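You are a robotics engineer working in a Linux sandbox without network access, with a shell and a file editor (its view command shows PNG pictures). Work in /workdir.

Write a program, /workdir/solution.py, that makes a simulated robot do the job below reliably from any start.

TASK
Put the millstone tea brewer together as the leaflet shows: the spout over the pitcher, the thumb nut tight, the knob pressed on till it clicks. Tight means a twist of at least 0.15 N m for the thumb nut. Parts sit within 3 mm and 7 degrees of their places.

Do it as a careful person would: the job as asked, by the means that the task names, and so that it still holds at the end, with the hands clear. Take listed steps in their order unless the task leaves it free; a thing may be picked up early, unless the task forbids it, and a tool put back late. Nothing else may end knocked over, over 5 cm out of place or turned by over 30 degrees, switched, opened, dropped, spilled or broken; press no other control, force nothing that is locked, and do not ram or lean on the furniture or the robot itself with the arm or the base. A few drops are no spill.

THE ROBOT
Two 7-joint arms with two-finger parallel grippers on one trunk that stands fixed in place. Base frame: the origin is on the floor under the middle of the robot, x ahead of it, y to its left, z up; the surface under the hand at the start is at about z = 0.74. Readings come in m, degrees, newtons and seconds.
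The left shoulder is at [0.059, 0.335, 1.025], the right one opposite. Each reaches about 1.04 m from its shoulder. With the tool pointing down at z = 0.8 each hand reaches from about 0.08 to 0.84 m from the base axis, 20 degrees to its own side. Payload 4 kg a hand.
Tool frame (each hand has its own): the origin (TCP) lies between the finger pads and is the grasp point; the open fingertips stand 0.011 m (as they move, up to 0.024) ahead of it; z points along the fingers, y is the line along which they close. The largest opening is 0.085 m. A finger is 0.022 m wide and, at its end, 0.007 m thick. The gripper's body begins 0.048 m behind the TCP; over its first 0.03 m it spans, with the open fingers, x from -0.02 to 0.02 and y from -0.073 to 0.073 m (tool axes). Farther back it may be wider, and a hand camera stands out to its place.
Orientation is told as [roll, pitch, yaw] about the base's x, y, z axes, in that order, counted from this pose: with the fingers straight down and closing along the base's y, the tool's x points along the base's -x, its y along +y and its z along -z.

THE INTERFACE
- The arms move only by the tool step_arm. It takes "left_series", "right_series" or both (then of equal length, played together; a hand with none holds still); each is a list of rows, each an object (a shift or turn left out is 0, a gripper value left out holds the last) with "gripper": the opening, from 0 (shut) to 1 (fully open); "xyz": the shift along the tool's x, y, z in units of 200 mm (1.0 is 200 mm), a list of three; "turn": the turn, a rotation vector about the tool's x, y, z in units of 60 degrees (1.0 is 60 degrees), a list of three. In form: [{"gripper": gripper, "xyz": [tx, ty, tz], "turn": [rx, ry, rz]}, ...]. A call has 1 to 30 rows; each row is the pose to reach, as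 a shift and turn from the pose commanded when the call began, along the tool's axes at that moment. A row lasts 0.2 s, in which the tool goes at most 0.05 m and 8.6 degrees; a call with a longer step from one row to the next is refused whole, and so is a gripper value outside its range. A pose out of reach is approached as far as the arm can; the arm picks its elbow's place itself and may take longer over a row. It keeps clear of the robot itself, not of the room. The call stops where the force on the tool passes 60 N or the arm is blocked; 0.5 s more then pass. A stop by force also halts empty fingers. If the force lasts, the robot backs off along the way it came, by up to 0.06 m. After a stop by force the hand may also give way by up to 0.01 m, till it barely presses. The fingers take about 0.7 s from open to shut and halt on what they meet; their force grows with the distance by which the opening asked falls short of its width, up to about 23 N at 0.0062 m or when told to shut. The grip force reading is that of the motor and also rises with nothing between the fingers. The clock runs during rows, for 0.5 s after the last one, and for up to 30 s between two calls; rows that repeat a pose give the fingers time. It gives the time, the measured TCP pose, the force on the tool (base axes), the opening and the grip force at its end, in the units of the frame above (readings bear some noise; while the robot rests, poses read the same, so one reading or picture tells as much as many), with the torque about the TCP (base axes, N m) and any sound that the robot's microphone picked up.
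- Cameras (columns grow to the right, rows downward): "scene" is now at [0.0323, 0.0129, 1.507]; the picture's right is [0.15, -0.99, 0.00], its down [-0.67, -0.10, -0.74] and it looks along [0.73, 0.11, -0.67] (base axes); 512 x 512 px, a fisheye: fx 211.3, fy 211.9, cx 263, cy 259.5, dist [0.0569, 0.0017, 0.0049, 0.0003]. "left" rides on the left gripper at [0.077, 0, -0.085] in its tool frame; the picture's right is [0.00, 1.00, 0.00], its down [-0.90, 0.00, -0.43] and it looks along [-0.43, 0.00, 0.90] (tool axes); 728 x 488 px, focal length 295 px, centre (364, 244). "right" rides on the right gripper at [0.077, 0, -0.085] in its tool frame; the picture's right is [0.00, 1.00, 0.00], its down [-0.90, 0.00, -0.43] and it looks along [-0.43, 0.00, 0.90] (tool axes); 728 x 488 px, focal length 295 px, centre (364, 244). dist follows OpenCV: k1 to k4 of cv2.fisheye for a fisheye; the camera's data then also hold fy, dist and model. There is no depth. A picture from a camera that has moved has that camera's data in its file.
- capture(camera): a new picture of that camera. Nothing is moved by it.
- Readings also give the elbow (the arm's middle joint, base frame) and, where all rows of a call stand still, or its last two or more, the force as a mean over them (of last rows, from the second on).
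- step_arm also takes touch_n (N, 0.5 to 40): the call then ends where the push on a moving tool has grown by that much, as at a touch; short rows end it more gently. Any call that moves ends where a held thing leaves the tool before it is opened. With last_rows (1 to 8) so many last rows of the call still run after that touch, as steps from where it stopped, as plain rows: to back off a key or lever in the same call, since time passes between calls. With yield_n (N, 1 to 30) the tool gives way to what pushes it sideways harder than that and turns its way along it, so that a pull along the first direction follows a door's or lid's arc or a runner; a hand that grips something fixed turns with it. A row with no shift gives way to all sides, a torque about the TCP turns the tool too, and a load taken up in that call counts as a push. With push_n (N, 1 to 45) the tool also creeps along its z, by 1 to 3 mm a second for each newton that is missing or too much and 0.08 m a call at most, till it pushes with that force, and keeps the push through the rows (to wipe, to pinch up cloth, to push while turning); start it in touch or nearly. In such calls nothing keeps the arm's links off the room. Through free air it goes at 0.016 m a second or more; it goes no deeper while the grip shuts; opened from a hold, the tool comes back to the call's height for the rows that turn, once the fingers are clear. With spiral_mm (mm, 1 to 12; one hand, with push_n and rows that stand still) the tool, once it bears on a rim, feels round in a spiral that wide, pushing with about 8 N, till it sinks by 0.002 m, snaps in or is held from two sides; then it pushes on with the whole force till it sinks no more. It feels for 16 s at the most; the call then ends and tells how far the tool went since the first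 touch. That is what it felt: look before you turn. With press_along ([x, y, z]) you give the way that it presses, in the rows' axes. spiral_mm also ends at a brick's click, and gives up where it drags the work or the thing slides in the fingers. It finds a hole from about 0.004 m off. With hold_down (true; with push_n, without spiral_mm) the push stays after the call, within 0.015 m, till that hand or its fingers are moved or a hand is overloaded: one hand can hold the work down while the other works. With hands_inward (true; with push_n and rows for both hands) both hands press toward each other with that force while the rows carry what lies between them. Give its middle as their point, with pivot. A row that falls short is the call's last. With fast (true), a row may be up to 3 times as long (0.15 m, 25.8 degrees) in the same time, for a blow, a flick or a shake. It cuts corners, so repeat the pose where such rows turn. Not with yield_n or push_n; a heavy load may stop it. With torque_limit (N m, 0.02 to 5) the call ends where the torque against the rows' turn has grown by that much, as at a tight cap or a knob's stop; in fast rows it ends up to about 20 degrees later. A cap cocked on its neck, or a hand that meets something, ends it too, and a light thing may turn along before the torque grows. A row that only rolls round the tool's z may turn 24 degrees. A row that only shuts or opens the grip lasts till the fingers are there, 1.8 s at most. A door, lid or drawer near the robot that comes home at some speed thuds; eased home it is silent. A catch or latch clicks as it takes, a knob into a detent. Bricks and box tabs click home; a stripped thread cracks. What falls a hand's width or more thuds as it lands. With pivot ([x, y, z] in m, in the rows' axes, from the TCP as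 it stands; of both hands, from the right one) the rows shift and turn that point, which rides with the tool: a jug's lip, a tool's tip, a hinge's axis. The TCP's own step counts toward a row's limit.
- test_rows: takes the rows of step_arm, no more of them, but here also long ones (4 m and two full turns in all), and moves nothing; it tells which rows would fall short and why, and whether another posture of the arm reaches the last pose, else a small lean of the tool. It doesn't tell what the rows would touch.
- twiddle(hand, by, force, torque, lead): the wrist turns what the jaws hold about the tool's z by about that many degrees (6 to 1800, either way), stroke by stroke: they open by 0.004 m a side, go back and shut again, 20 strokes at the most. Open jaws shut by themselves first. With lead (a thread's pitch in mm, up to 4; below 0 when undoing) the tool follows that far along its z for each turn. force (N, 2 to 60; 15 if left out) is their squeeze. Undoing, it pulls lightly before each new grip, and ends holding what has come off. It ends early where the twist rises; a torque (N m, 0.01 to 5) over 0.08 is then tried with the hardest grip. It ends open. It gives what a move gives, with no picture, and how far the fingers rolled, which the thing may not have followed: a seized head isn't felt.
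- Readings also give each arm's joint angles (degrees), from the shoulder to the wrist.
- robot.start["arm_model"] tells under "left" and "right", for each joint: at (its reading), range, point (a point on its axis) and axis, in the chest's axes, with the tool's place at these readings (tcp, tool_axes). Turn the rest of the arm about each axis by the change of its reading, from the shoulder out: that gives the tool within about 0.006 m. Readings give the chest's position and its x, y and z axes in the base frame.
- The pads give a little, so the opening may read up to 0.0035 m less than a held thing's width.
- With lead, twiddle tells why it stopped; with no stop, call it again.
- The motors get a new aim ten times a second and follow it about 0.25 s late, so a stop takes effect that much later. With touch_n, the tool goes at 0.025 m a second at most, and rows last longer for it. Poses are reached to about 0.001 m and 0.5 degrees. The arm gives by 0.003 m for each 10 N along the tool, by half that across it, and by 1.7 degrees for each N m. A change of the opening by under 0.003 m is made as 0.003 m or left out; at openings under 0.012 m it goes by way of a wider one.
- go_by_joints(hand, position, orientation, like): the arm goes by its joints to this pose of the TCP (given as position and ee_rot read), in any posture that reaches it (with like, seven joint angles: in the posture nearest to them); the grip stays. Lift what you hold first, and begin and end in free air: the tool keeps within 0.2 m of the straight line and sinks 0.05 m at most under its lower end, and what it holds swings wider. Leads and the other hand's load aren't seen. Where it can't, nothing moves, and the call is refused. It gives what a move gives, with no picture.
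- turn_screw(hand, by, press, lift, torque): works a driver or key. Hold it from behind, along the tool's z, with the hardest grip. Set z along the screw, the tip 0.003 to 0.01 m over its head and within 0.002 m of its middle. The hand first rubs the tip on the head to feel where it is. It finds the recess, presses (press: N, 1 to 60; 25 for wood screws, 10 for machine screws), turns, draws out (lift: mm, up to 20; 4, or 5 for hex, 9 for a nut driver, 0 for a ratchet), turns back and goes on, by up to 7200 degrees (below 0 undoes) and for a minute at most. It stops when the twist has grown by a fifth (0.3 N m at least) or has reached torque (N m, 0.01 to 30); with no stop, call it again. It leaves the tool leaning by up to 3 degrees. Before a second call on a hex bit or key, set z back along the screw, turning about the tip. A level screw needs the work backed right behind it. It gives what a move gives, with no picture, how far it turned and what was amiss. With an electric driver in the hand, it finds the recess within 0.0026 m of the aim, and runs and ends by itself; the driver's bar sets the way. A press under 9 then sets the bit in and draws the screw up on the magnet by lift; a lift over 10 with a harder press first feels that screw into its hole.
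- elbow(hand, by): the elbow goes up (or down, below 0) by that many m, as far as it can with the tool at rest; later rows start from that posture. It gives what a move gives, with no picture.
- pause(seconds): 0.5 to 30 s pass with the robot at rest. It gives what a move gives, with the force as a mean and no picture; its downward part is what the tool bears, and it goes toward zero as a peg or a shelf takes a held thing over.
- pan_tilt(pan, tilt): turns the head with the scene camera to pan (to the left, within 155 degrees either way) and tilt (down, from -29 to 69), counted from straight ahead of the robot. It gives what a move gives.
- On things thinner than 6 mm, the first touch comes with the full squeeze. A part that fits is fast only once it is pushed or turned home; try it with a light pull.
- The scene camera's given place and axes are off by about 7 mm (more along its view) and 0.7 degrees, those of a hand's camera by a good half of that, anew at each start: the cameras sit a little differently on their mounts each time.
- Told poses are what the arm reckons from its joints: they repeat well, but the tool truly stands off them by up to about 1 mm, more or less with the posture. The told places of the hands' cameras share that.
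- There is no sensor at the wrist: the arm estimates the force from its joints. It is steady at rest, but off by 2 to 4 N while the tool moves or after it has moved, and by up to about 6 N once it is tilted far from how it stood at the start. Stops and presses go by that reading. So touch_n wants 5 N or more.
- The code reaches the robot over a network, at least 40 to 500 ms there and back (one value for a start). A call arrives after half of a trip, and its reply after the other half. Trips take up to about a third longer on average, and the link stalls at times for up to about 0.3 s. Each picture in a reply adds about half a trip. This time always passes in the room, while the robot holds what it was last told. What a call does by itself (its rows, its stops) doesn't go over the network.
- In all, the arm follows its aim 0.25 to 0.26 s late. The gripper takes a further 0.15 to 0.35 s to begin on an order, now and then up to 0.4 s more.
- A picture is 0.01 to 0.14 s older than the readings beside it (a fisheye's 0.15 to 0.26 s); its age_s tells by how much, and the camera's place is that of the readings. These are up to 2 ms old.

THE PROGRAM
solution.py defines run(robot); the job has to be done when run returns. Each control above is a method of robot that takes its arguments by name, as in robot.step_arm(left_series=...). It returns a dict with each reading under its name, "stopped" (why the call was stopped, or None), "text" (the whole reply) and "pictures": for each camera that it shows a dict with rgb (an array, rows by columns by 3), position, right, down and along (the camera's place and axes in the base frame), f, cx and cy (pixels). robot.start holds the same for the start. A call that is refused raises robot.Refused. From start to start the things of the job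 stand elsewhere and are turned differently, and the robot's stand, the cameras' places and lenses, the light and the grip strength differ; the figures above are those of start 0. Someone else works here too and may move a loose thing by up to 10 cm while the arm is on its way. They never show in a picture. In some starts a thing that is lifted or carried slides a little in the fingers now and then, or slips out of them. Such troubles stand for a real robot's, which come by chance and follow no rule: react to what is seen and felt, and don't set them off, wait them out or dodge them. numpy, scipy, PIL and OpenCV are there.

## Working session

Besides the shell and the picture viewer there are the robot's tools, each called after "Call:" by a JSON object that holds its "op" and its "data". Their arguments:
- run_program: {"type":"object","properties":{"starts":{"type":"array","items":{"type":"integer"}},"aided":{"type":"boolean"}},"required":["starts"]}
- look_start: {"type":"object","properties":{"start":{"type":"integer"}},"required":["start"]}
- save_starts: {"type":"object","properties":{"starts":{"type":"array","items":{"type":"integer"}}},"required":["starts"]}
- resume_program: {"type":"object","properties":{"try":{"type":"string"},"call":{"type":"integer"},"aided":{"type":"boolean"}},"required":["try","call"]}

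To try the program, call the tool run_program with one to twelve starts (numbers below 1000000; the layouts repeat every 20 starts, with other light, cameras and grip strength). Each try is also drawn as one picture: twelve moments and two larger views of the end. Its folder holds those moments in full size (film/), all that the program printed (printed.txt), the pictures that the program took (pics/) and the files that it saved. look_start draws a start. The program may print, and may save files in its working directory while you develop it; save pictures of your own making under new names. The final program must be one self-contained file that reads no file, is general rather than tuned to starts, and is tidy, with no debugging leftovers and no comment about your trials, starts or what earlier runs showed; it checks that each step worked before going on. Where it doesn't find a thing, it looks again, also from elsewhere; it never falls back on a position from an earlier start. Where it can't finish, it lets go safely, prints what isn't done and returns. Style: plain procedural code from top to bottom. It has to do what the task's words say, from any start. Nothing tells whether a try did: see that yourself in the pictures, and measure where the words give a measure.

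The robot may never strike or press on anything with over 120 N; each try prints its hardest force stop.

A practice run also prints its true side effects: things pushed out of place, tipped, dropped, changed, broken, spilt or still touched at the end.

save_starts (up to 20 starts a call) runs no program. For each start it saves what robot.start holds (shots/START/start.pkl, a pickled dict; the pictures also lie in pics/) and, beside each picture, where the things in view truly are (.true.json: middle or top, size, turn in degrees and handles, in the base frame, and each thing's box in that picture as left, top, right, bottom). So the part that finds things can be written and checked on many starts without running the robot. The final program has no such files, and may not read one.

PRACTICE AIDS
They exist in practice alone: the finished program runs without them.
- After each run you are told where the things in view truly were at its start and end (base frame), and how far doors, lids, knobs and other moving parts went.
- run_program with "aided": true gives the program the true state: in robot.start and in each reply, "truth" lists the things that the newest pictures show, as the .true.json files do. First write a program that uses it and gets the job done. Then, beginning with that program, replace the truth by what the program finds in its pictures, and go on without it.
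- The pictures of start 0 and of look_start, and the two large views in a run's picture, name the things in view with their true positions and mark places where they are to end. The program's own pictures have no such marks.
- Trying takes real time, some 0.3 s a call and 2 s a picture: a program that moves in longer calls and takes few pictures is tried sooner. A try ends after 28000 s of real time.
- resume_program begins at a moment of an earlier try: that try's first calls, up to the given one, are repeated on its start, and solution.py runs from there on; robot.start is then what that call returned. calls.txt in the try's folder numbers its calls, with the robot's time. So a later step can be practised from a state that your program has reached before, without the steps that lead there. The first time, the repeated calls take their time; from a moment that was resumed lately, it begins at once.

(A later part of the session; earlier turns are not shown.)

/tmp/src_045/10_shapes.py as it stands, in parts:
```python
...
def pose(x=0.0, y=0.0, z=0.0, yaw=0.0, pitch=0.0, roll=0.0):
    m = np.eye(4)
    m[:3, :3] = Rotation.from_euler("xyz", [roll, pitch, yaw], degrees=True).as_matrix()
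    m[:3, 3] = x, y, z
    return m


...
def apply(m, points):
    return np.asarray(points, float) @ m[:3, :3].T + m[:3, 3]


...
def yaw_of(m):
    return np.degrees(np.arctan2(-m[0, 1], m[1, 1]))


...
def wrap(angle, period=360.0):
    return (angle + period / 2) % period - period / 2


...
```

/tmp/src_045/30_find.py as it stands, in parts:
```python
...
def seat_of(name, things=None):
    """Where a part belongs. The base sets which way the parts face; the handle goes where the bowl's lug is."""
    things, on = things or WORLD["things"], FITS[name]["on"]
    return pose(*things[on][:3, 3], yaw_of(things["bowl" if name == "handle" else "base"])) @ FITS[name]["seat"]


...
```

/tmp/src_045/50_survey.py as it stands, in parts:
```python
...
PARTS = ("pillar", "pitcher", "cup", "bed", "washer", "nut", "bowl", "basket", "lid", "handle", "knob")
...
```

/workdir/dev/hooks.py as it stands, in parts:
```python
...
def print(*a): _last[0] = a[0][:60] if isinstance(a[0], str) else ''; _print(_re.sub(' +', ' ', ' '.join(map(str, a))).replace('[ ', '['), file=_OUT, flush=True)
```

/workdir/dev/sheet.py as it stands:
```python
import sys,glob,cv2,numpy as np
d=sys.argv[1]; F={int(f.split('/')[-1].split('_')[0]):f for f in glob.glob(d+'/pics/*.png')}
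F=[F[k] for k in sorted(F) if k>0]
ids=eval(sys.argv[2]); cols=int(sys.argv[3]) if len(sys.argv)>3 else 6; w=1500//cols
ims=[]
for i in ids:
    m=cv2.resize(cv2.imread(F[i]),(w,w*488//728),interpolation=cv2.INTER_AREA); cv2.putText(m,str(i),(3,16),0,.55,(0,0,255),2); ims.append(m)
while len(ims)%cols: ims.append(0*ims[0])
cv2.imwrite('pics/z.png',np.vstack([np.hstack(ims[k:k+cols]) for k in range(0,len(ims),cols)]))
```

Call:
{"op": "run_program", "data": {"starts": [210,211,212,213,214,215,216,217,218,219,220,223]}}

```text
start 210: the program ran to its end; ended at 984 s after 624 calls; force stops 0; side effects: none; picture: runs/045_start210/film.png
truly, at the start (base frame, m): brewer base middle [0.554, 0.023, 0.749], turned -84.0 degrees; brewer pillar middle [0.661, 0.075, 0.788], turned 135.0 degrees; brewer pitcher middle [0.654, 0.265, 0.764], turned -134.0 degrees; brewer cup middle [0.636, -0.139, 0.754], turned 95.0 degrees; spouted mill bed middle [0.479, 0.235, 0.75], turned 77.0 degrees; nylon washer middle [0.44, 0.107, 0.768], turned 93.0 degrees; millstone bowl middle [0.553, -0.233, 0.771], turned 18.0 degrees; crank handle middle [0.652, -0.053, 0.766], turned -51.0 degrees; infuser basket middle [0.424, -0.064, 0.758], turned 68.0 degrees; millstone lid middle [0.452, -0.238, 0.752], turned -19.0 degrees; thumb nut middle [0.633, 0.199, 0.746], turned -110.0 degrees; lid knob middle [0.585, 0.199, 0.75], turned -1.0 degrees; boxed cup pair middle [0.435, -0.37, 0.759], turned -90.0 degrees; oolong packet middle [0.535, -0.37, 0.757], turned -86.0 degrees; parts holder middle [0.442, 0.065, 0.757], turned -87.0 degrees; boxed caddy middle [0.635, -0.37, 0.76], turned -86.0 degrees
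truly, at the end (base frame, m): brewer base middle [0.554, 0.023, 0.749], turned -84.0 degrees; brewer pitcher middle [0.556, 0.008, 0.778], turned -174.0 degrees; brewer cup middle [0.563, -0.056, 0.768], turned 64.0 degrees; spouted mill bed middle [0.548, 0.075, 0.832], turned -83.0 degrees; millstone bowl middle [0.546, 0.098, 0.859], turned 96.0 degrees; crank handle middle [0.542, 0.13, 0.894], turned -38.0 degrees; millstone lid middle [0.548, 0.087, 0.904], turned 5.0 degrees; lid knob middle [0.548, 0.087, 0.918], turned -66.0 degrees; shipping carton front bottom flap middle [0.451, -0.575, 0.742], turned to 0.0 degrees (shut 90.0, open 0.0); shipping carton left bottom flap middle [0.455, -0.545, 0.748], turned to 0.0 degrees (shut 90.0, open 0.0); shipping carton back bottom flap middle [0.451, -0.715, 0.751], turned to 0.0 degrees (shut 90.0, open 0.0); boxed cup pair middle [0.435, -0.37, 0.759], turned -90.0 degrees; shipping carton middle [0.535, -0.575, 0.742], turned -90.0 degrees; shipping carton left wall middle [0.535, -0.545, 0.748], turned to 2.0 degrees (shut 90.0, open 0.0); shipping carton back wall middle [0.535, -0.715, 0.751], turned to 178.0 degrees (shut 90.0, open 0.0); oolong packet middle [0.535, -0.37, 0.757], turned -86.0 degrees
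truly, parts that move: shipping carton front bottom flap turns from 90 (shut) to 0 (open) degrees: 0 at the start, 0 to 0 on the way, 0 at the end; shipping carton left bottom flap turns from 90 (shut) to 0 (open) degrees: 0 at the start, 0 to 0 on the way, 0 at the end; shipping carton back bottom flap turns from 90 (shut) to 0 (open) degrees: 0 at the start, 0 to 0 on the way, 0 at the end; shipping carton left top flap turns from 90 (shut) to 0 (open) degrees: 0 at the start, 0 to 0 on the way, 0 at the end; shipping carton left wall turns from 90 (shut) to 0 (open) degrees: 2 at the start, 2 to 2 on the way, 2 at the end; shipping carton back wall turns from 90 (shut) to 0 (open) degrees: 178 at the start, 178 to 178 on the way, 178 at the end
the nut slipped from the fingers; trying again
The brewer is put together.

start 211: the program ran to its end; ended at 917 s after 555 calls; force stops 0; side effects: none; picture: runs/045_start211/film.png
truly, at the start (base frame, m): brewer base middle [0.44, 0.096, 0.749], turned -97.0 degrees; brewer pillar middle [0.476, 0.305, 0.788], turned -164.0 degrees; brewer pitcher middle [0.555, 0.295, 0.764], turned 2.0 degrees; brewer cup middle [0.565, 0.024, 0.754], turned 87.0 degrees; spouted mill bed middle [0.338, 0.311, 0.75], turned -177.0 degrees; nylon washer middle [0.321, 0.209, 0.768], turned 86.0 degrees; millstone bowl middle [0.404, -0.092, 0.771], turned 81.0 degrees; crank handle middle [0.533, 0.103, 0.766], turned 153.0 degrees; infuser basket middle [0.405, -0.198, 0.758], turned -161.0 degrees; millstone lid middle [0.312, -0.041, 0.752], turned -91.0 degrees; thumb nut middle [0.432, 0.078, 0.76], turned -35.0 degrees; lid knob middle [0.48, -0.168, 0.75], turned -77.0 degrees; boxed caddy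 middle [0.535, -0.32, 0.76], turned -86.0 degrees; oolong packet middle [0.435, -0.32, 0.757], turned -86.0 degrees; brewer leaflet middle [0.675, 0.105, 0.886], turned -90.0 degrees; boxed cup pair middle [0.335, -0.32, 0.759], turned -90.0 degrees
truly, at the end (base frame, m): brewer base middle [0.44, 0.096, 0.749], turned -97.0 degrees; brewer pitcher middle [0.438, 0.08, 0.778], turned 175.0 degrees; brewer cup middle [0.431, 0.016, 0.768], turned 141.0 degrees; spouted mill bed middle [0.446, 0.147, 0.832], turned -96.0 degrees; millstone bowl middle [0.45, 0.171, 0.859], turned 82.0 degrees; crank handle middle [0.454, 0.203, 0.894], turned 119.0 degrees; millstone lid middle [0.448, 0.159, 0.904], turned -57.0 degrees; lid knob middle [0.448, 0.159, 0.918], turned -47.0 degrees; shipping carton back bottom flap middle [0.351, -0.665, 0.751], turned to 0.0 degrees (shut 90.0, open 0.0); shipping carton front bottom flap middle [0.351, -0.525, 0.742], turned to 0.0 degrees (shut 90.0, open 0.0); shipping carton left bottom flap middle [0.355, -0.495, 0.748], turned to 0.0 degrees (shut 90.0, open 0.0); shipping carton back wall middle [0.435, -0.665, 0.751], turned to 178.0 degrees (shut 90.0, open 0.0); shipping carton middle [0.435, -0.525, 0.742], turned -90.0 degrees; shipping carton left wall middle [0.435, -0.495, 0.748], turned to 2.0 degrees (shut 90.0, open 0.0); shipping carton back top flap middle [0.519, -0.665, 0.751], turned to 0.0 degrees (shut 90.0, open 0.0); boxed cup pair middle [0.335, -0.32, 0.759], turned -90.0 degrees
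truly, parts that move: shipping carton back bottom flap turns from 90 (shut) to 0 (open) degrees: 0 at the start, 0 to 0 on the way, 0 at the end; shipping carton front bottom flap turns from 90 (shut) to 0 (open) degrees: 0 at the start, 0 to 0 on the way, 0 at the end; shipping carton left bottom flap turns from 90 (shut) to 0 (open) degrees: 0 at the start, 0 to 0 on the way, 0 at the end; shipping carton back wall turns from 90 (shut) to 0 (open) degrees: 178 at the start, 178 to 178 on the way, 178 at the end; shipping carton left wall turns from 90 (shut) to 0 (open) degrees: 2 at the start, 2 to 2 on the way, 2 at the end; shipping carton back top flap turns from 90 (shut) to 0 (open) degrees: 0 at the start, 0 to 0 on the way, 0 at the end
The brewer is put together.

start 212: the program ran to its end; ended at 1241 s after 662 calls; force stops 0; side effects: none; picture: runs/045_start212/film.png
truly, at the start (base frame, m): brewer base middle [0.443, -0.018, 0.749], turned -88.0 degrees; brewer pillar middle [0.451, 0.192, 0.788], turned -145.0 degrees; brewer pitcher middle [0.552, 0.128, 0.764], turned 178.0 degrees; brewer cup middle [0.564, -0.149, 0.754], turned 100.0 degrees; spouted mill bed middle [0.322, 0.221, 0.75], turned -51.0 degrees; nylon washer middle [0.33, 0.048, 0.768], turned 103.0 degrees; millstone bowl middle [0.438, -0.219, 0.771], turned 41.0 degrees; crank handle middle [0.278, -0.075, 0.766], turned -10.0 degrees; infuser basket middle [0.333, -0.278, 0.758], turned -87.0 degrees; millstone lid middle [0.308, -0.135, 0.752], turned 163.0 degrees; thumb nut middle [0.408, 0.02, 0.764], turned -59.0 degrees; lid knob middle [0.485, 0.137, 0.75], turned -5.0 degrees; oolong packet middle [0.435, -0.42, 0.757], turned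 -86.0 degrees; boxed caddy middle [0.535, -0.42, 0.76], turned -86.0 degrees; boxed cup pair middle [0.335, -0.42, 0.759], turned -90.0 degrees; brewer leaflet middle [0.676, -0.001, 0.886], turned -89.0 degrees
truly, at the end (base frame, m): brewer base middle [0.445, 0.032, 0.749], turned -89.0 degrees; brewer pitcher middle [0.446, 0.016, 0.778], turned -179.0 degrees; brewer cup middle [0.447, -0.047, 0.768], turned 153.0 degrees; spouted mill bed middle [0.445, 0.084, 0.832], turned -87.0 degrees; millstone bowl middle [0.444, 0.108, 0.859], turned 91.0 degrees; crank handle middle [0.444, 0.14, 0.894], turned 21.0 degrees; millstone lid middle [0.444, 0.096, 0.904], turned -164.0 degrees; lid knob middle [0.444, 0.096, 0.918], turned -25.0 degrees; shipping carton left bottom flap middle [0.355, -0.595, 0.748], turned to 0.0 degrees (shut 90.0, open 0.0); shipping carton front bottom flap middle [0.351, -0.625, 0.742], turned to 0.0 degrees (shut 90.0, open 0.0); shipping carton back bottom flap middle [0.351, -0.765, 0.751], turned to 0.0 degrees (shut 90.0, open 0.0); boxed cup pair middle [0.335, -0.42, 0.759], turned -90.0 degrees; shipping carton left wall middle [0.435, -0.595, 0.748], turned to 2.0 degrees (shut 90.0, open 0.0); shipping carton middle [0.435, -0.625, 0.742], turned -90.0 degrees; shipping carton back wall middle [0.435, -0.765, 0.751], turned to 178.0 degrees (shut 90.0, open 0.0); oolong packet middle [0.435, -0.42, 0.757], turned -86.0 degrees
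truly, parts that move: shipping carton left bottom flap turns from 90 (shut) to 0 (open) degrees: 0 at the start, 0 to 0 on the way, 0 at the end; shipping carton front bottom flap turns from 90 (shut) to 0 (open) degrees: 0 at the start, 0 to 0 on the way, 0 at the end; shipping carton back bottom flap turns from 90 (shut) to 0 (open) degrees: 0 at the start, 0 to 0 on the way, 0 at the end; shipping carton left wall turns from 90 (shut) to 0 (open) degrees: 2 at the start, 2 to 2 on the way, 2 at the end; shipping carton back wall turns from 90 (shut) to 0 (open) degrees: 178 at the start, 178 to 178 on the way, 178 at the end
the base is not where it was; trying again
The brewer is put together.

start 213: the program ran to its end; ended at 1059 s after 641 calls; force stops 0; side effects: none; picture: runs/045_start213/film.png
truly, at the start (base frame, m): brewer base middle [0.406, 0.099, 0.749], turned -87.0 degrees; brewer pillar middle [0.505, 0.314, 0.788], turned 107.0 degrees; brewer pitcher middle [0.417, 0.266, 0.764], turned 159.0 degrees; brewer cup middle [0.446, -0.068, 0.754], turned -103.0 degrees; spouted mill bed middle [0.297, 0.3, 0.75], turned 0.0 degrees; nylon washer middle [0.309, 0.132, 0.768], turned 93.0 degrees; millstone bowl middle [0.373, -0.162, 0.771], turned -23.0 degrees; crank handle middle [0.326, -0.002, 0.766], turned 171.0 degrees; infuser basket middle [0.27, -0.043, 0.758], turned -92.0 degrees; millstone lid middle [0.23, -0.143, 0.752], turned 5.0 degrees; thumb nut middle [0.232, 0.171, 0.746], turned -93.0 degrees; lid knob middle [0.487, 0.243, 0.75], turned -45.0 degrees; brewer leaflet middle [0.616, 0.057, 0.886], turned -86.0 degrees; boxed caddy middle [0.485, -0.32, 0.76], turned -86.0 degrees; oolong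 packet middle [0.385, -0.32, 0.757], turned -86.0 degrees; parts holder middle [0.311, 0.09, 0.757], turned -87.0 degrees
truly, at the end (base frame, m): brewer base middle [0.406, 0.099, 0.749], turned -87.0 degrees; brewer pitcher middle [0.406, 0.083, 0.778], turned -180.0 degrees; brewer cup middle [0.409, 0.02, 0.768], turned -101.0 degrees; spouted mill bed middle [0.404, 0.151, 0.832], turned -87.0 degrees; millstone bowl middle [0.402, 0.174, 0.859], turned 93.0 degrees; crank handle middle [0.4, 0.207, 0.894], turned -156.0 degrees; millstone lid middle [0.404, 0.163, 0.904], turned 48.0 degrees; lid knob middle [0.404, 0.163, 0.918], turned -42.0 degrees; shipping carton back bottom flap middle [0.301, -0.665, 0.751], turned to 0.0 degrees (shut 90.0, open 0.0); shipping carton front bottom flap middle [0.301, -0.525, 0.742], turned to 0.0 degrees (shut 90.0, open 0.0); shipping carton left bottom flap middle [0.305, -0.495, 0.748], turned to 0.0 degrees (shut 90.0, open 0.0); shipping carton back wall middle [0.385, -0.665, 0.751], turned to 178.0 degrees (shut 90.0, open 0.0); shipping carton middle [0.385, -0.525, 0.742], turned -90.0 degrees; shipping carton left wall middle [0.385, -0.495, 0.748], turned to 2.0 degrees (shut 90.0, open 0.0); shipping carton back top flap middle [0.469, -0.665, 0.751], turned to 0.0 degrees (shut 90.0, open 0.0); shipping carton front top flap middle [0.469, -0.525, 0.742], turned to 0.0 degrees (shut 90.0, open 0.0)
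truly, parts that move: shipping carton back bottom flap turns from 90 (shut) to 0 (open) degrees: 0 at the start, 0 to 0 on the way, 0 at the end; shipping carton front bottom flap turns from 90 (shut) to 0 (open) degrees: 0 at the start, 0 to 0 on the way, 0 at the end; shipping carton left bottom flap turns from 90 (shut) to 0 (open) degrees: 0 at the start, 0 to 0 on the way, 0 at the end; shipping carton back wall turns from 90 (shut) to 0 (open) degrees: 178 at the start, 178 to 178 on the way, 178 at the end; shipping carton left wall turns from 90 (shut) to 0 (open) degrees: 2 at the start, 2 to 2 on the way, 2 at the end; shipping carton left top flap turns from 90 (shut) to 0 (open) degrees: 0 at the start, 0 to 0 on the way, 0 at the end; shipping carton back top flap turns from 90 (shut) to 0 (open) degrees: 0 at the start, 0 to 0 on the way, 0 at the end; shipping carton front top flap turns from 90 (shut) to 0 (open) degrees: 0 at the start, 0 to 0 on the way, 0 at the end
the pitcher does not sit right; trying again
the bowl is not where it was; trying again
The brewer is put together.

start 214: the program ran to its end; ended at 838 s after 533 calls; force stops 0; side effects: none; picture: runs/045_start214/film.png
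truly, at the start (base frame, m): brewer base middle [0.415, 0.005, 0.749], turned -90.0 degrees; brewer pillar middle [0.238, -0.067, 0.788], turned -1.0 degrees; brewer pitcher middle [0.479, 0.167, 0.764], turned -19.0 degrees; brewer cup middle [0.345, -0.291, 0.754], turned 110.0 degrees; spouted mill bed middle [0.319, 0.189, 0.75], turned 87.0 degrees; nylon washer middle [0.311, 0.071, 0.768], turned 97.0 degrees; millstone bowl middle [0.401, -0.178, 0.771], turned 58.0 degrees; crank handle middle [0.239, 0.071, 0.766], turned 87.0 degrees; infuser basket middle [0.262, -0.143, 0.758], turned 14.0 degrees; millstone lid middle [0.502, -0.214, 0.752], turned 133.0 degrees; thumb nut middle [0.213, 0.146, 0.746], turned 38.0 degrees; lid knob middle [0.52, -0.039, 0.75], turned 176.0 degrees; boxed caddy middle [0.485, -0.42, 0.76], turned -86.0 degrees; oolong packet middle [0.385, -0.42, 0.757], turned -86.0 degrees; parts holder middle [0.316, 0.029, 0.757], turned -83.0 degrees; brewer leaflet middle [0.628, -0.007, 0.886], turned -89.0 degrees
truly, at the end (base frame, m): brewer base middle [0.415, 0.005, 0.749], turned -90.0 degrees; brewer pitcher middle [0.415, -0.011, 0.778], turned -179.0 degrees; brewer cup middle [0.415, -0.075, 0.768], turned 130.0 degrees; spouted mill bed middle [0.416, 0.057, 0.832], turned -90.0 degrees; millstone bowl middle [0.415, 0.081, 0.859], turned 90.0 degrees; crank handle middle [0.415, 0.113, 0.894], turned 106.0 degrees; infuser basket middle [0.415, 0.069, 0.88], turned 40.0 degrees; millstone lid middle [0.415, 0.07, 0.904], turned 153.0 degrees; lid knob middle [0.415, 0.07, 0.918], turned -145.0 degrees; shipping carton left bottom flap middle [0.305, -0.595, 0.748], turned to 0.0 degrees (shut 90.0, open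 0.0); shipping carton front bottom flap middle [0.301, -0.625, 0.742], turned to 0.0 degrees (shut 90.0, open 0.0); shipping carton left wall middle [0.385, -0.595, 0.748], turned to 2.0 degrees (shut 90.0, open 0.0); shipping carton back bottom flap middle [0.301, -0.765, 0.751], turned to 0.0 degrees (shut 90.0, open 0.0); shipping carton middle [0.385, -0.625, 0.742], turned -90.0 degrees; boxed cup pair middle [0.285, -0.42, 0.759], turned -90.0 degrees; shipping carton back wall middle [0.385, -0.765, 0.751], turned to 178.0 degrees (shut 90.0, open 0.0)
truly, parts that move: shipping carton left bottom flap turns from 90 (shut) to 0 (open) degrees: 0 at the start, 0 to 0 on the way, 0 at the end; shipping carton front bottom flap turns from 90 (shut) to 0 (open) degrees: 0 at the start, 0 to 0 on the way, 0 at the end; shipping carton left wall turns from 90 (shut) to 0 (open) degrees: 2 at the start, 2 to 2 on the way, 2 at the end; shipping carton back bottom flap turns from 90 (shut) to 0 (open) degrees: 0 at the start, 0 to 0 on the way, 0 at the end; shipping carton back wall turns from 90 (shut) to 0 (open) degrees: 178 at the start, 178 to 178 on the way, 178 at the end
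The brewer is put together.

start 215: the program ran to its end; ended at 889 s after 537 calls; force stops 0; side effects: none; picture: runs/045_start215/film.png
truly, at the start (base frame, m): brewer base middle [0.41, 0.098, 0.749], turned -92.0 degrees; brewer pillar middle [0.513, 0.131, 0.788], turned -104.0 degrees; brewer pitcher middle [0.489, 0.297, 0.764], turned -84.0 degrees; brewer cup middle [0.509, 0.044, 0.754], turned 96.0 degrees; spouted mill bed middle [0.282, 0.294, 0.75], turned 76.0 degrees; nylon washer middle [0.296, 0.189, 0.768], turned 94.0 degrees; millstone bowl middle [0.441, -0.135, 0.771], turned -135.0 degrees; crank handle middle [0.285, -0.087, 0.766], turned -38.0 degrees; infuser basket middle [0.249, 0.02, 0.758], turned -3.0 degrees; millstone lid middle [0.31, -0.158, 0.752], turned -82.0 degrees; thumb nut middle [0.311, -0.034, 0.746], turned 1.0 degrees; lid knob middle [0.424, 0.245, 0.75], turned 147.0 degrees; brewer leaflet middle [0.625, 0.105, 0.886], turned -90.0 degrees; boxed caddy middle [0.485, -0.32, 0.76], turned -86.0 degrees; oolong packet middle [0.385, -0.32, 0.757], turned -86.0 degrees; parts holder middle [0.299, 0.147, 0.757], turned -86.0 degrees
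truly, at the end (base frame, m): brewer base middle [0.41, 0.098, 0.749], turned -92.0 degrees; brewer pitcher middle [0.41, 0.082, 0.778], turned -177.0 degrees; brewer cup middle [0.406, 0.018, 0.768], turned 143.0 degrees; spouted mill bed middle [0.412, 0.15, 0.832], turned -91.0 degrees; millstone bowl middle [0.413, 0.174, 0.859], turned 88.0 degrees; crank handle middle [0.415, 0.206, 0.894], turned 1.0 degrees; millstone lid middle [0.411, 0.162, 0.904], turned -47.0 degrees; lid knob middle [0.411, 0.162, 0.918], turned 116.0 degrees; shipping carton back bottom flap middle [0.301, -0.665, 0.751], turned to 0.0 degrees (shut 90.0, open 0.0); shipping carton front bottom flap middle [0.301, -0.525, 0.742], turned to 0.0 degrees (shut 90.0, open 0.0); shipping carton left bottom flap middle [0.305, -0.495, 0.748], turned to 0.0 degrees (shut 90.0, open 0.0); shipping carton back wall middle [0.385, -0.665, 0.751], turned to 178.0 degrees (shut 90.0, open 0.0); shipping carton middle [0.385, -0.525, 0.742], turned -90.0 degrees; shipping carton left wall middle [0.385, -0.495, 0.748], turned to 2.0 degrees (shut 90.0, open 0.0); shipping carton back top flap middle [0.469, -0.665, 0.751], turned to 0.0 degrees (shut 90.0, open 0.0); shipping carton front top flap middle [0.469, -0.525, 0.742], turned to 0.0 degrees (shut 90.0, open 0.0)
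truly, parts that move: shipping carton back bottom flap turns from 90 (shut) to 0 (open) degrees: 0 at the start, 0 to 0 on the way, 0 at the end; shipping carton front bottom flap turns from 90 (shut) to 0 (open) degrees: 0 at the start, 0 to 0 on the way, 0 at the end; shipping carton left bottom flap turns from 90 (shut) to 0 (open) degrees: 0 at the start, 0 to 0 on the way, 0 at the end; shipping carton back wall turns from 90 (shut) to 0 (open) degrees: 178 at the start, 178 to 178 on the way, 178 at the end; shipping carton left wall turns from 90 (shut) to 0 (open) degrees: 2 at the start, 2 to 2 on the way, 2 at the end; shipping carton back top flap turns from 90 (shut) to 0 (open) degrees: 0 at the start, 0 to 0 on the way, 0 at the end; shipping carton front top flap turns from 90 (shut) to 0 (open) degrees: 0 at the start, 0 to 0 on the way, 0 at the end
The brewer is put together.

start 216: the program ran to its end; ended at 1121 s after 697 calls; force stops 0; side effects: none; picture: runs/045_start216/film.png
truly, at the start (base frame, m): brewer base middle [0.515, 0.155, 0.749], turned -90.0 degrees; brewer pillar middle [0.53, 0.346, 0.788], turned 165.0 degrees; brewer pitcher middle [0.606, 0.358, 0.764], turned -177.0 degrees; brewer cup middle [0.614, 0.031, 0.754], turned 85.0 degrees; spouted mill bed middle [0.43, 0.367, 0.75], turned -86.0 degrees; nylon washer middle [0.354, 0.206, 0.768], turned 85.0 degrees; millstone bowl middle [0.514, -0.024, 0.771], turned -33.0 degrees; crank handle middle [0.453, -0.107, 0.766], turned 171.0 degrees; infuser basket middle [0.405, 0.042, 0.758], turned -174.0 degrees; millstone lid middle [0.399, -0.038, 0.752], turned -82.0 degrees; thumb nut middle [0.499, 0.183, 0.764], turned -85.0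 degrees; lid knob middle [0.436, 0.165, 0.75], turned 124.0 degrees; parts holder middle [0.351, 0.165, 0.757], turned -95.0 degrees; brewer leaflet middle [0.727, 0.162, 0.886], turned -90.0 degrees; oolong packet middle [0.485, -0.27, 0.757], turned -86.0 degrees; boxed cup pair middle [0.385, -0.27, 0.759], turned -90.0 degrees
truly, at the end (base frame, m): brewer base middle [0.515, 0.155, 0.749], turned -90.0 degrees; brewer pillar middle [0.515, 0.219, 0.796], turned -179.0 degrees; brewer pitcher middle [0.515, 0.138, 0.778], turned 180.0 degrees; brewer cup middle [0.516, 0.076, 0.768], turned 135.0 degrees; spouted mill bed middle [0.515, 0.207, 0.832], turned -88.0 degrees; millstone bowl middle [0.515, 0.23, 0.859], turned 90.0 degrees; crank handle middle [0.515, 0.262, 0.894], turned -172.0 degrees; infuser basket middle [0.515, 0.218, 0.88], turned -145.0 degrees; millstone lid middle [0.515, 0.218, 0.904], turned -48.0 degrees; lid knob middle [0.515, 0.218, 0.918], turned -27.0 degrees; shipping carton back bottom flap middle [0.401, -0.615, 0.751], turned to 0.0 degrees (shut 90.0, open 0.0); shipping carton front bottom flap middle [0.401, -0.475, 0.742], turned to 0.0 degrees (shut 90.0, open 0.0); shipping carton left bottom flap middle [0.405, -0.445, 0.748], turned to 0.0 degrees (shut 90.0, open 0.0); shipping carton back wall middle [0.485, -0.615, 0.751], turned to 178.0 degrees (shut 90.0, open 0.0); shipping carton left wall middle [0.485, -0.445, 0.748], turned to 2.0 degrees (shut 90.0, open 0.0); shipping carton back top flap middle [0.569, -0.615, 0.751], turned to 0.0 degrees (shut 90.0, open 0.0)
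truly, parts that move: shipping carton back bottom flap turns from 90 (shut) to 0 (open) degrees: 0 at the start, 0 to 0 on the way, 0 at the end; shipping carton front bottom flap turns from 90 (shut) to 0 (open) degrees: 0 at the start, 0 to 0 on the way, 0 at the end; shipping carton left bottom flap turns from 90 (shut) to 0 (open) degrees: 0 at the start, 0 to 0 on the way, 0 at the end; shipping carton back wall turns from 90 (shut) to 0 (open) degrees: 178 at the start, 178 to 178 on the way, 178 at the end; shipping carton left wall turns from 90 (shut) to 0 (open) degrees: 2 at the start, 2 to 2 on the way, 2 at the end; shipping carton back top flap turns from 90 (shut) to 0 (open) degrees: 0 at the start, 0 to 0 on the way, 0 at the end
the bed does not go into its seat; trying again
The brewer is put together.

start 217: the program ran to its end; ended at 897 s after 558 calls; force stops 0; side effects: none; picture: runs/045_start217/film.png
truly, at the start (base frame, m): brewer base middle [0.515, 0.155, 0.749], turned -90.0 degrees; brewer pillar middle [0.489, 0.366, 0.788], turned 82.0 degrees; brewer pitcher middle [0.575, 0.344, 0.764], turned 171.0 degrees; brewer cup middle [0.56, -0.033, 0.754], turned 95.0 degrees; spouted mill bed middle [0.402, 0.326, 0.75], turned -92.0 degrees; nylon washer middle [0.411, 0.22, 0.768], turned 98.0 degrees; millstone bowl middle [0.551, -0.13, 0.771], turned -136.0 degrees; crank handle middle [0.372, -0.037, 0.766], turned 174.0 degrees; infuser basket middle [0.443, -0.037, 0.758], turned 81.0 degrees; millstone lid middle [0.449, -0.144, 0.752], turned -176.0 degrees; thumb nut middle [0.492, 0.239, 0.764], turned 163.0 degrees; lid knob middle [0.607, 0.265, 0.75], turned -50.0 degrees; brewer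 leaflet middle [0.725, 0.155, 0.886], turned -90.0 degrees; parts holder middle [0.417, 0.178, 0.757], turned -82.0 degrees; boxed cup pair middle [0.385, -0.27, 0.759], turned -90.0 degrees; oolong packet middle [0.485, -0.27, 0.757], turned -86.0 degrees
truly, at the end (base frame, m): brewer base middle [0.515, 0.155, 0.749], turned -90.0 degrees; brewer pillar middle [0.515, 0.219, 0.796], turned 90.0 degrees; brewer pitcher middle [0.516, 0.139, 0.778], turned -180.0 degrees; brewer cup middle [0.515, 0.075, 0.768], turned 105.0 degrees; spouted mill bed middle [0.515, 0.207, 0.832], turned -89.0 degrees; millstone bowl middle [0.515, 0.231, 0.859], turned 90.0 degrees; crank handle middle [0.515, 0.263, 0.894], turned -146.0 degrees; millstone lid middle [0.516, 0.218, 0.904], turned -136.0 degrees; lid knob middle [0.516, 0.218, 0.918], turned -31.0 degrees; shipping carton back bottom flap middle [0.401, -0.615, 0.751], turned to 0.0 degrees (shut 90.0, open 0.0); shipping carton front bottom flap middle [0.401, -0.475, 0.742], turned to 0.0 degrees (shut 90.0, open 0.0); shipping carton left bottom flap middle [0.405, -0.445, 0.748], turned to 0.0 degrees (shut 90.0, open 0.0); shipping carton back wall middle [0.485, -0.615, 0.751], turned to 178.0 degrees (shut 90.0, open 0.0); shipping carton left wall middle [0.485, -0.445, 0.748], turned to 2.0 degrees (shut 90.0, open 0.0); shipping carton back top flap middle [0.569, -0.615, 0.751], turned to 0.0 degrees (shut 90.0, open 0.0); red tape gun middle [0.479, -0.84, 0.769], turned 0.0 degrees
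truly, parts that move: shipping carton back bottom flap turns from 90 (shut) to 0 (open) degrees: 0 at the start, 0 to 0 on the way, 0 at the end; shipping carton front bottom flap turns from 90 (shut) to 0 (open) degrees: 0 at the start, 0 to 0 on the way, 0 at the end; shipping carton left bottom flap turns from 90 (shut) to 0 (open) degrees: 0 at the start, 0 to 0 on the way, 0 at the end; shipping carton back wall turns from 90 (shut) to 0 (open) degrees: 178 at the start, 178 to 178 on the way, 178 at the end; shipping carton left top flap turns from 90 (shut) to 0 (open) degrees: 0 at the start, 0 to 0 on the way, 0 at the end; shipping carton left wall turns from 90 (shut) to 0 (open) degrees: 2 at the start, 2 to 2 on the way, 2 at the end; shipping carton back top flap turns from 90 (shut) to 0 (open) degrees: 0 at the start, 0 to 0 on the way, 0 at the end
The brewer is put together.

start 218: the program ran to its end; ended at 895 s after 588 calls; force stops 0; side effects: none; picture: runs/045_start218/film.png
truly, at the start (base frame, m): brewer base middle [0.407, 0.045, 0.749], turned -92.0 degrees; brewer pillar middle [0.43, 0.29, 0.788], turned -45.0 degrees; brewer pitcher middle [0.512, 0.209, 0.764], turned -110.0 degrees; brewer cup middle [0.442, -0.108, 0.754], turned 86.0 degrees; spouted mill bed middle [0.307, 0.263, 0.75], turned 116.0 degrees; nylon washer middle [0.238, 0.089, 0.768], turned 93.0 degrees; millstone bowl middle [0.344, -0.223, 0.771], turned 130.0 degrees; infuser basket middle [0.275, -0.086, 0.758], turned -78.0 degrees; millstone lid middle [0.249, -0.21, 0.752], turned 93.0 degrees; thumb nut middle [0.238, 0.199, 0.746], turned -140.0 degrees; lid knob middle [0.517, -0.023, 0.75], turned 7.0 degrees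; brewer leaflet middle [0.629, 0.024, 0.886], turned -90.0 degrees; boxed caddy middle [0.485, -0.37, 0.76], turned -86.0 degrees; oolong packet middle [0.385, -0.37, 0.757], turned -86.0 degrees; boxed cup pair middle [0.285, -0.37, 0.759], turned -90.0 degrees; shipping carton left top flap middle [0.465, -0.545, 0.748], turned to 0.0 degrees (shut 90.0, open 0.0)
truly, at the end (base frame, m): brewer base middle [0.407, 0.045, 0.749], turned -92.0 degrees; brewer pitcher middle [0.406, 0.028, 0.778], turned 179.0 degrees; brewer cup middle [0.403, -0.037, 0.768], turned 96.0 degrees; spouted mill bed middle [0.41, 0.097, 0.832], turned -91.0 degrees; millstone bowl middle [0.41, 0.12, 0.859], turned 87.0 degrees; crank handle middle [0.412, 0.152, 0.894], turned 28.0 degrees; infuser basket middle [0.411, 0.109, 0.88], turned -84.0 degrees; millstone lid middle [0.411, 0.108, 0.904], turned 131.0 degrees; lid knob middle [0.411, 0.108, 0.918], turned 4.0 degrees; shipping carton front bottom flap middle [0.301, -0.575, 0.742], turned to 0.0 degrees (shut 90.0, open 0.0); shipping carton left bottom flap middle [0.305, -0.545, 0.748], turned to 0.0 degrees (shut 90.0, open 0.0); shipping carton back bottom flap middle [0.301, -0.715, 0.751], turned to 0.0 degrees (shut 90.0, open 0.0); shipping carton left wall middle [0.385, -0.545, 0.748], turned to 2.0 degrees (shut 90.0, open 0.0); shipping carton back wall middle [0.385, -0.715, 0.751], turned to 178.0 degrees (shut 90.0, open 0.0); boxed cup pair middle [0.285, -0.37, 0.759], turned -90.0 degrees; shipping carton left top flap middle [0.465, -0.545, 0.748], turned to 0.0 degrees (shut 90.0, open 0.0)
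truly, parts that move: shipping carton left top flap turns from 90 (shut) to 0 (open) degrees: 0 at the start, 0 to 0 on the way, 0 at the end; shipping carton front bottom flap turns from 90 (shut) to 0 (open) degrees: 0 at the start, 0 to 0 on the way, 0 at the end; shipping carton left bottom flap turns from 90 (shut) to 0 (open) degrees: 0 at the start, 0 to 0 on the way, 0 at the end; shipping carton back bottom flap turns from 90 (shut) to 0 (open) degrees: 0 at the start, 0 to 0 on the way, 0 at the end; shipping carton left wall turns from 90 (shut) to 0 (open) degrees: 2 at the start, 2 to 2 on the way, 2 at the end; shipping carton back wall turns from 90 (shut) to 0 (open) degrees: 178 at the start, 178 to 178 on the way, 178 at the end
the cup is not where it was; trying again
The brewer is put together.

start 219: the program ran to its end; ended at 925 s after 572 calls; force stops 0; side effects: none; picture: runs/045_start219/film.png
truly, at the start (base frame, m): brewer base middle [0.529, 0.154, 0.749], turned -91.0 degrees; brewer pillar middle [0.501, 0.353, 0.788], turned -179.0 degrees; brewer pitcher middle [0.594, 0.349, 0.764], turned -44.0 degrees; brewer cup middle [0.473, -0.041, 0.754], turned -130.0 degrees; spouted mill bed middle [0.361, 0.377, 0.75], turned -140.0 degrees; nylon washer middle [0.407, 0.213, 0.768], turned 86.0 degrees; millstone bowl middle [0.492, -0.151, 0.771], turned -146.0 degrees; crank handle middle [0.626, 0.194, 0.766], turned -146.0 degrees; infuser basket middle [0.401, 0.049, 0.758], turned 77.0 degrees; millstone lid middle [0.375, -0.083, 0.752], turned -42.0 degrees; thumb nut middle [0.547, 0.159, 0.764], turned 54.0 degrees; lid knob middle [0.613, 0.261, 0.75], turned -45.0 degrees; oolong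 packet middle [0.485, -0.27, 0.757], turned -86.0 degrees; boxed caddy middle [0.585, -0.27, 0.76], turned -86.0 degrees; boxed cup pair middle [0.385, -0.27, 0.759], turned -90.0 degrees; brewer leaflet middle [0.722, 0.148, 0.886], turned -91.0 degrees
truly, at the end (base frame, m): brewer base middle [0.529, 0.154, 0.749], turned -91.0 degrees; brewer pillar middle [0.53, 0.218, 0.796], turned 180.0 degrees; brewer pitcher middle [0.53, 0.138, 0.778], turned -179.0 degrees; brewer cup middle [0.527, 0.074, 0.768], turned -113.0 degrees; spouted mill bed middle [0.531, 0.206, 0.832], turned -89.0 degrees; millstone bowl middle [0.531, 0.229, 0.859], turned 88.0 degrees; crank handle middle [0.532, 0.262, 0.894], turned -79.0 degrees; millstone lid middle [0.532, 0.217, 0.904], turned -4.0 degrees; lid knob middle [0.532, 0.217, 0.918], turned -27.0 degrees; shipping carton back bottom flap middle [0.401, -0.615, 0.751], turned to 0.0 degrees (shut 90.0, open 0.0); shipping carton front bottom flap middle [0.401, -0.475, 0.742], turned to 0.0 degrees (shut 90.0, open 0.0); shipping carton left bottom flap middle [0.405, -0.445, 0.748], turned to 0.0 degrees (shut 90.0, open 0.0); shipping carton back wall middle [0.485, -0.615, 0.751], turned to 178.0 degrees (shut 90.0, open 0.0); shipping carton middle [0.485, -0.475, 0.742], turned -90.0 degrees; shipping carton left wall middle [0.485, -0.445, 0.748], turned to 2.0 degrees (shut 90.0, open 0.0); shipping carton back top flap middle [0.569, -0.615, 0.751], turned to 0.0 degrees (shut 90.0, open 0.0)
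truly, parts that move: shipping carton back bottom flap turns from 90 (shut) to 0 (open) degrees: 0 at the start, 0 to 0 on the way, 0 at the end; shipping carton front bottom flap turns from 90 (shut) to 0 (open) degrees: 0 at the start, 0 to 0 on the way, 0 at the end; shipping carton left bottom flap turns from 90 (shut) to 0 (open) degrees: 0 at the start, 0 to 0 on the way, 0 at the end; shipping carton back wall turns from 90 (shut) to 0 (open) degrees: 178 at the start, 178 to 178 on the way, 178 at the end; shipping carton left wall turns from 90 (shut) to 0 (open) degrees: 2 at the start, 2 to 2 on the way, 2 at the end; shipping carton back top flap turns from 90 (shut) to 0 (open) degrees: 0 at the start, 0 to 0 on the way, 0 at the end
The brewer is put together.

start 220: the program ran to its end; ended at 952 s after 590 calls; force stops 0; side effects: none; picture: runs/045_start220/film.png
truly, at the start (base frame, m): brewer base middle [0.609, 0.209, 0.749], turned 84.0 degrees; brewer pillar middle [0.592, 0.382, 0.788], turned -86.0 degrees; brewer pitcher middle [0.664, 0.419, 0.764], turned -160.0 degrees; brewer cup middle [0.429, -0.102, 0.754], turned -57.0 degrees; spouted mill bed middle [0.461, 0.381, 0.75], turned 63.0 degrees; nylon washer middle [0.45, 0.269, 0.768], turned 90.0 degrees; millstone bowl middle [0.629, 0.024, 0.771], turned -159.0 degrees; crank handle middle [0.382, 0.164, 0.766], turned -123.0 degrees; infuser basket middle [0.451, 0.102, 0.758], turned 68.0 degrees; millstone lid middle [0.549, -0.076, 0.752], turned 84.0 degrees; thumb nut middle [0.646, 0.233, 0.764], turned -99.0 degrees; lid knob middle [0.51, 0.022, 0.75], turned 69.0 degrees; oolong packet middle [0.535, -0.22, 0.757], turned -86.0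 degrees; boxed cup pair middle [0.435, -0.22, 0.759], turned -90.0 degrees; boxed caddy middle [0.635, -0.22, 0.76], turned -86.0 degrees; parts holder middle [0.45, 0.227, 0.757], turned -90.0 degrees
truly, at the end (base frame, m): brewer base middle [0.609, 0.209, 0.749], turned 84.0 degrees; brewer pillar middle [0.602, 0.146, 0.796], turned -94.0 degrees; brewer pitcher middle [0.61, 0.224, 0.778], turned -6.0 degrees; brewer cup middle [0.617, 0.289, 0.768], turned -13.0 degrees; spouted mill bed middle [0.603, 0.158, 0.832], turned 86.0 degrees; millstone bowl middle [0.602, 0.134, 0.859], turned -95.0 degrees; crank handle middle [0.599, 0.101, 0.894], turned -118.0 degrees; millstone lid middle [0.602, 0.145, 0.904], turned 109.0 degrees; lid knob middle [0.602, 0.145, 0.918], turned 82.0 degrees; shipping carton back bottom flap middle [0.451, -0.565, 0.751], turned to 0.0 degrees (shut 90.0, open 0.0); shipping carton front bottom flap middle [0.451, -0.425, 0.742], turned to 0.0 degrees (shut 90.0, open 0.0); shipping carton back wall middle [0.535, -0.565, 0.751], turned to 178.0 degrees (shut 90.0, open 0.0); shipping carton left bottom flap middle [0.455, -0.395, 0.748], turned to 0.0 degrees (shut 90.0, open 0.0); red tape gun middle [0.529, -0.789, 0.769], turned 0.0 degrees; shipping carton left wall middle [0.535, -0.395, 0.748], turned to 2.0 degrees (shut 90.0, open 0.0)
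truly, parts that move: shipping carton left bottom flap turns from 90 (shut) to 0 (open) degrees: 0 at the start, 0 to 0 on the way, 0 at the end; shipping carton back bottom flap turns from 90 (shut) to 0 (open) degrees: 0 at the start, 0 to 0 on the way, 0 at the end; shipping carton front bottom flap turns from 90 (shut) to 0 (open) degrees: 0 at the start, 0 to 0 on the way, 0 at the end; shipping carton back wall turns from 90 (shut) to 0 (open) degrees: 178 at the start, 178 to 178 on the way, 178 at the end; shipping carton left wall turns from 90 (shut) to 0 (open) degrees: 2 at the start, 2 to 2 on the way, 2 at the end
The brewer is put together.

start 223: the program ran to its end; ended at 818 s after 508 calls; force stops 0; side effects: none; picture: runs/045_start223/film.png
truly, at the start (base frame, m): brewer base middle [0.472, 0.12, 0.749], turned -91.0 degrees; brewer pillar middle [0.544, 0.282, 0.788], turned 49.0 degrees; brewer pitcher middle [0.466, 0.292, 0.764], turned -91.0 degrees; brewer cup middle [0.568, 0.044, 0.754], turned 90.0 degrees; spouted mill bed middle [0.296, 0.335, 0.75], turned -31.0 degrees; nylon washer middle [0.331, 0.204, 0.768], turned 89.0 degrees; millstone bowl middle [0.473, -0.063, 0.771], turned 162.0 degrees; crank handle middle [0.382, 0.039, 0.766], turned -169.0 degrees; infuser basket middle [0.312, 0.028, 0.758], turned -127.0 degrees; millstone lid middle [0.345, -0.145, 0.752], turned 30.0 degrees; thumb nut middle [0.411, 0.374, 0.746], turned -174.0 degrees; lid knob middle [0.396, -0.069, 0.75], turned -8.0 degrees; oolong packet middle [0.435, -0.27, 0.757], turned -86.0 degrees; brewer leaflet middle [0.675, 0.155, 0.886], turned -90.0 degrees; boxed caddy middle [0.535, -0.27, 0.76], turned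 -86.0 degrees; boxed cup pair middle [0.335, -0.27, 0.759], turned -90.0 degrees
truly, at the end (base frame, m): brewer base middle [0.472, 0.12, 0.749], turned -91.0 degrees; brewer pitcher middle [0.472, 0.103, 0.778], turned -179.0 degrees; brewer cup middle [0.472, 0.04, 0.768], turned 138.0 degrees; spouted mill bed middle [0.473, 0.171, 0.832], turned -89.0 degrees; millstone bowl middle [0.473, 0.195, 0.859], turned 89.0 degrees; crank handle middle [0.474, 0.228, 0.894], turned -140.0 degrees; millstone lid middle [0.474, 0.184, 0.904], turned 70.0 degrees; lid knob middle [0.474, 0.184, 0.918], turned 19.0 degrees; shipping carton back bottom flap middle [0.351, -0.615, 0.751], turned to 0.0 degrees (shut 90.0, open 0.0); shipping carton front bottom flap middle [0.351, -0.475, 0.742], turned to 0.0 degrees (shut 90.0, open 0.0); shipping carton back wall middle [0.435, -0.615, 0.751], turned to 178.0 degrees (shut 90.0, open 0.0); shipping carton left bottom flap middle [0.355, -0.445, 0.748], turned to 0.0 degrees (shut 90.0, open 0.0); shipping carton middle [0.435, -0.475, 0.742], turned -90.0 degrees; shipping carton left wall middle [0.435, -0.445, 0.748], turned to 2.0 degrees (shut 90.0, open 0.0); shipping carton back top flap middle [0.519, -0.615, 0.751], turned to 0.0 degrees (shut 90.0, open 0.0); red tape gun middle [0.429, -0.84, 0.769], turned 0.0 degrees
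truly, parts that move: shipping carton back bottom flap turns from 90 (shut) to 0 (open) degrees: 0 at the start, 0 to 0 on the way, 0 at the end; shipping carton front bottom flap turns from 90 (shut) to 0 (open) degrees: 0 at the start, 0 to 0 on the way, 0 at the end; shipping carton back wall turns from 90 (shut) to 0 (open) degrees: 178 at the start, 178 to 178 on the way, 178 at the end; shipping carton left bottom flap turns from 90 (shut) to 0 (open) degrees: 0 at the start, 0 to 0 on the way, 0 at the end; shipping carton left wall turns from 90 (shut) to 0 (open) degrees: 2 at the start, 2 to 2 on the way, 2 at the end; shipping carton back top flap turns from 90 (shut) to 0 (open) degrees: 0 at the start, 0 to 0 on the way, 0 at the end
The brewer is put together.
```

```bash
cd /workdir; cat > dev/t68.py <<'EOF'
exec(open('/workdir/dev/h.py').read())
D={210:[(554,23,-84),(556,8,-174),(563,-56),(548,75,-83),(546,98,96),(542,130),(548,87)],
211:[(440,96,-97),(438,80,175),(431,16),(446,147,-96),(450,171,82),(454,203),(448,159)],
212:[(445,32,-89),(446,16,-179),(447,-47),(445,84,-87),(444,108,91),(444,140),(444,96)],
213:[(406,99,-87),(406,83,-180),(409,20),(404,151,-87),(402,174,93),(400,207),(404,163)],
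214:[(415,5,-90),(415,-11,-179),(415,-75),(416,57,-90),(415,81,90),(415,113),(415,70)],
215:[(410,98,-92),(410,82,-177),(406,18),(412,150,-91),(413,174,88),(415,206),(411,162)],
216:[(515,155,-90),(515,138,180),(516,76),(515,207,-88),(515,230,90),(515,262),(515,218)],
217:[(515,155,-90),(516,139,-180),(515,75),(515,207,-89),(515,231,90),(515,263),(516,218)],
218:[(407,45,-92),(406,28,179),(403,-37),(410,97,-91),(410,120,87),(412,152),(411,108)],
219:[(529,154,-91),(530,138,-179),(527,74),(531,206,-89),(531,229,88),(532,262),(532,217)],
220:[(609,209,84),(610,224,-6),(617,289),(603,158,86),(602,134,-95),(599,101),(602,145)],
223:[(472,120,-91),(472,103,-179),(472,40),(473,171,-89),(473,195,89),(474,228),(474,184)]}
for k,v in D.items():
    N={'base':pose(*v[0][:2],740,v[0][2])}
    for n in PARTS: N[n]=seat_of(n,N)
    e=[];y=[]
    for n,t in zip(('pitcher','cup','bed','bowl','handle','lid'),v[1:]):
        e.append(np.linalg.norm(apply(N[n],[{'bed':12.4,'bowl':11.5}.get(n,0),0,0])[:2]-t[:2]))
        if len(t)>2: y.append(wrap(t[2]-yaw_of(N[n])))
    print(k,np.round(e,1),np.round(y))
EOF
python3 dev/t68.py; python3 dev/sheet.py runs/045_start212 'list(range(6,24))' 6; cp pics/z.png pics/z212.png; python3 dev/sheet.py runs/045_start216 'list(range(36,60))' 6; cp pics/z.png pics/z216.png; grep -c twiddle runs/045_*/calls.txt
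```

```text
210 [1.  0.8 0.9 0.1 0.8 0.8] [0. 1. 0.]
211 [0.1 1.  0.4 0.8 0.9 0.6] [ 2.  1. -1.]
212 [0.7 1.2 1.  0.6 0.9 0.1] [-0.  2.  0.]
213 [0.8 1.5 0.8 0.4 0.4 1.4] [-3.  0.  0.]
214 [0.  0.  1.1 0.5 0.  1. ] [1. 0. 0.]
215 [0.6 1.2 0.5 0.7 1.2 1.2] [5. 1. 0.]
216 [1.  1.4 0.4 0.5 1.  1. ] [0. 2. 0.]
217 [1.  0.  0.4 0.5 0.  1.4] [-0.  1.  0.]
218 [1.1 2.4 1.3 0.6 1.5 2. ] [ 1.  1. -1.]
219 [1.3 0.6 1.2 0.8 1.1 2.1] [ 2.  2. -1.]
220 [1.1 0.6 0.7 0.9 1.4 0.5] [0. 2. 1.]
223 [1.  1.4 0.6 0.6 0.1 0.9] [2. 2. 0.]
runs/045_start210/calls.txt:5
runs/045_start211/calls.txt:5
runs/045_start212/calls.txt:5
runs/045_start213/calls.txt:5
runs/045_start214/calls.txt:5
runs/045_start215/calls.txt:5
runs/045_start216/calls.txt:5
runs/045_start217/calls.txt:5
runs/045_start218/calls.txt:5
runs/045_start219/calls.txt:5
runs/045_start220/calls.txt:5
runs/045_start223/calls.txt:5
```

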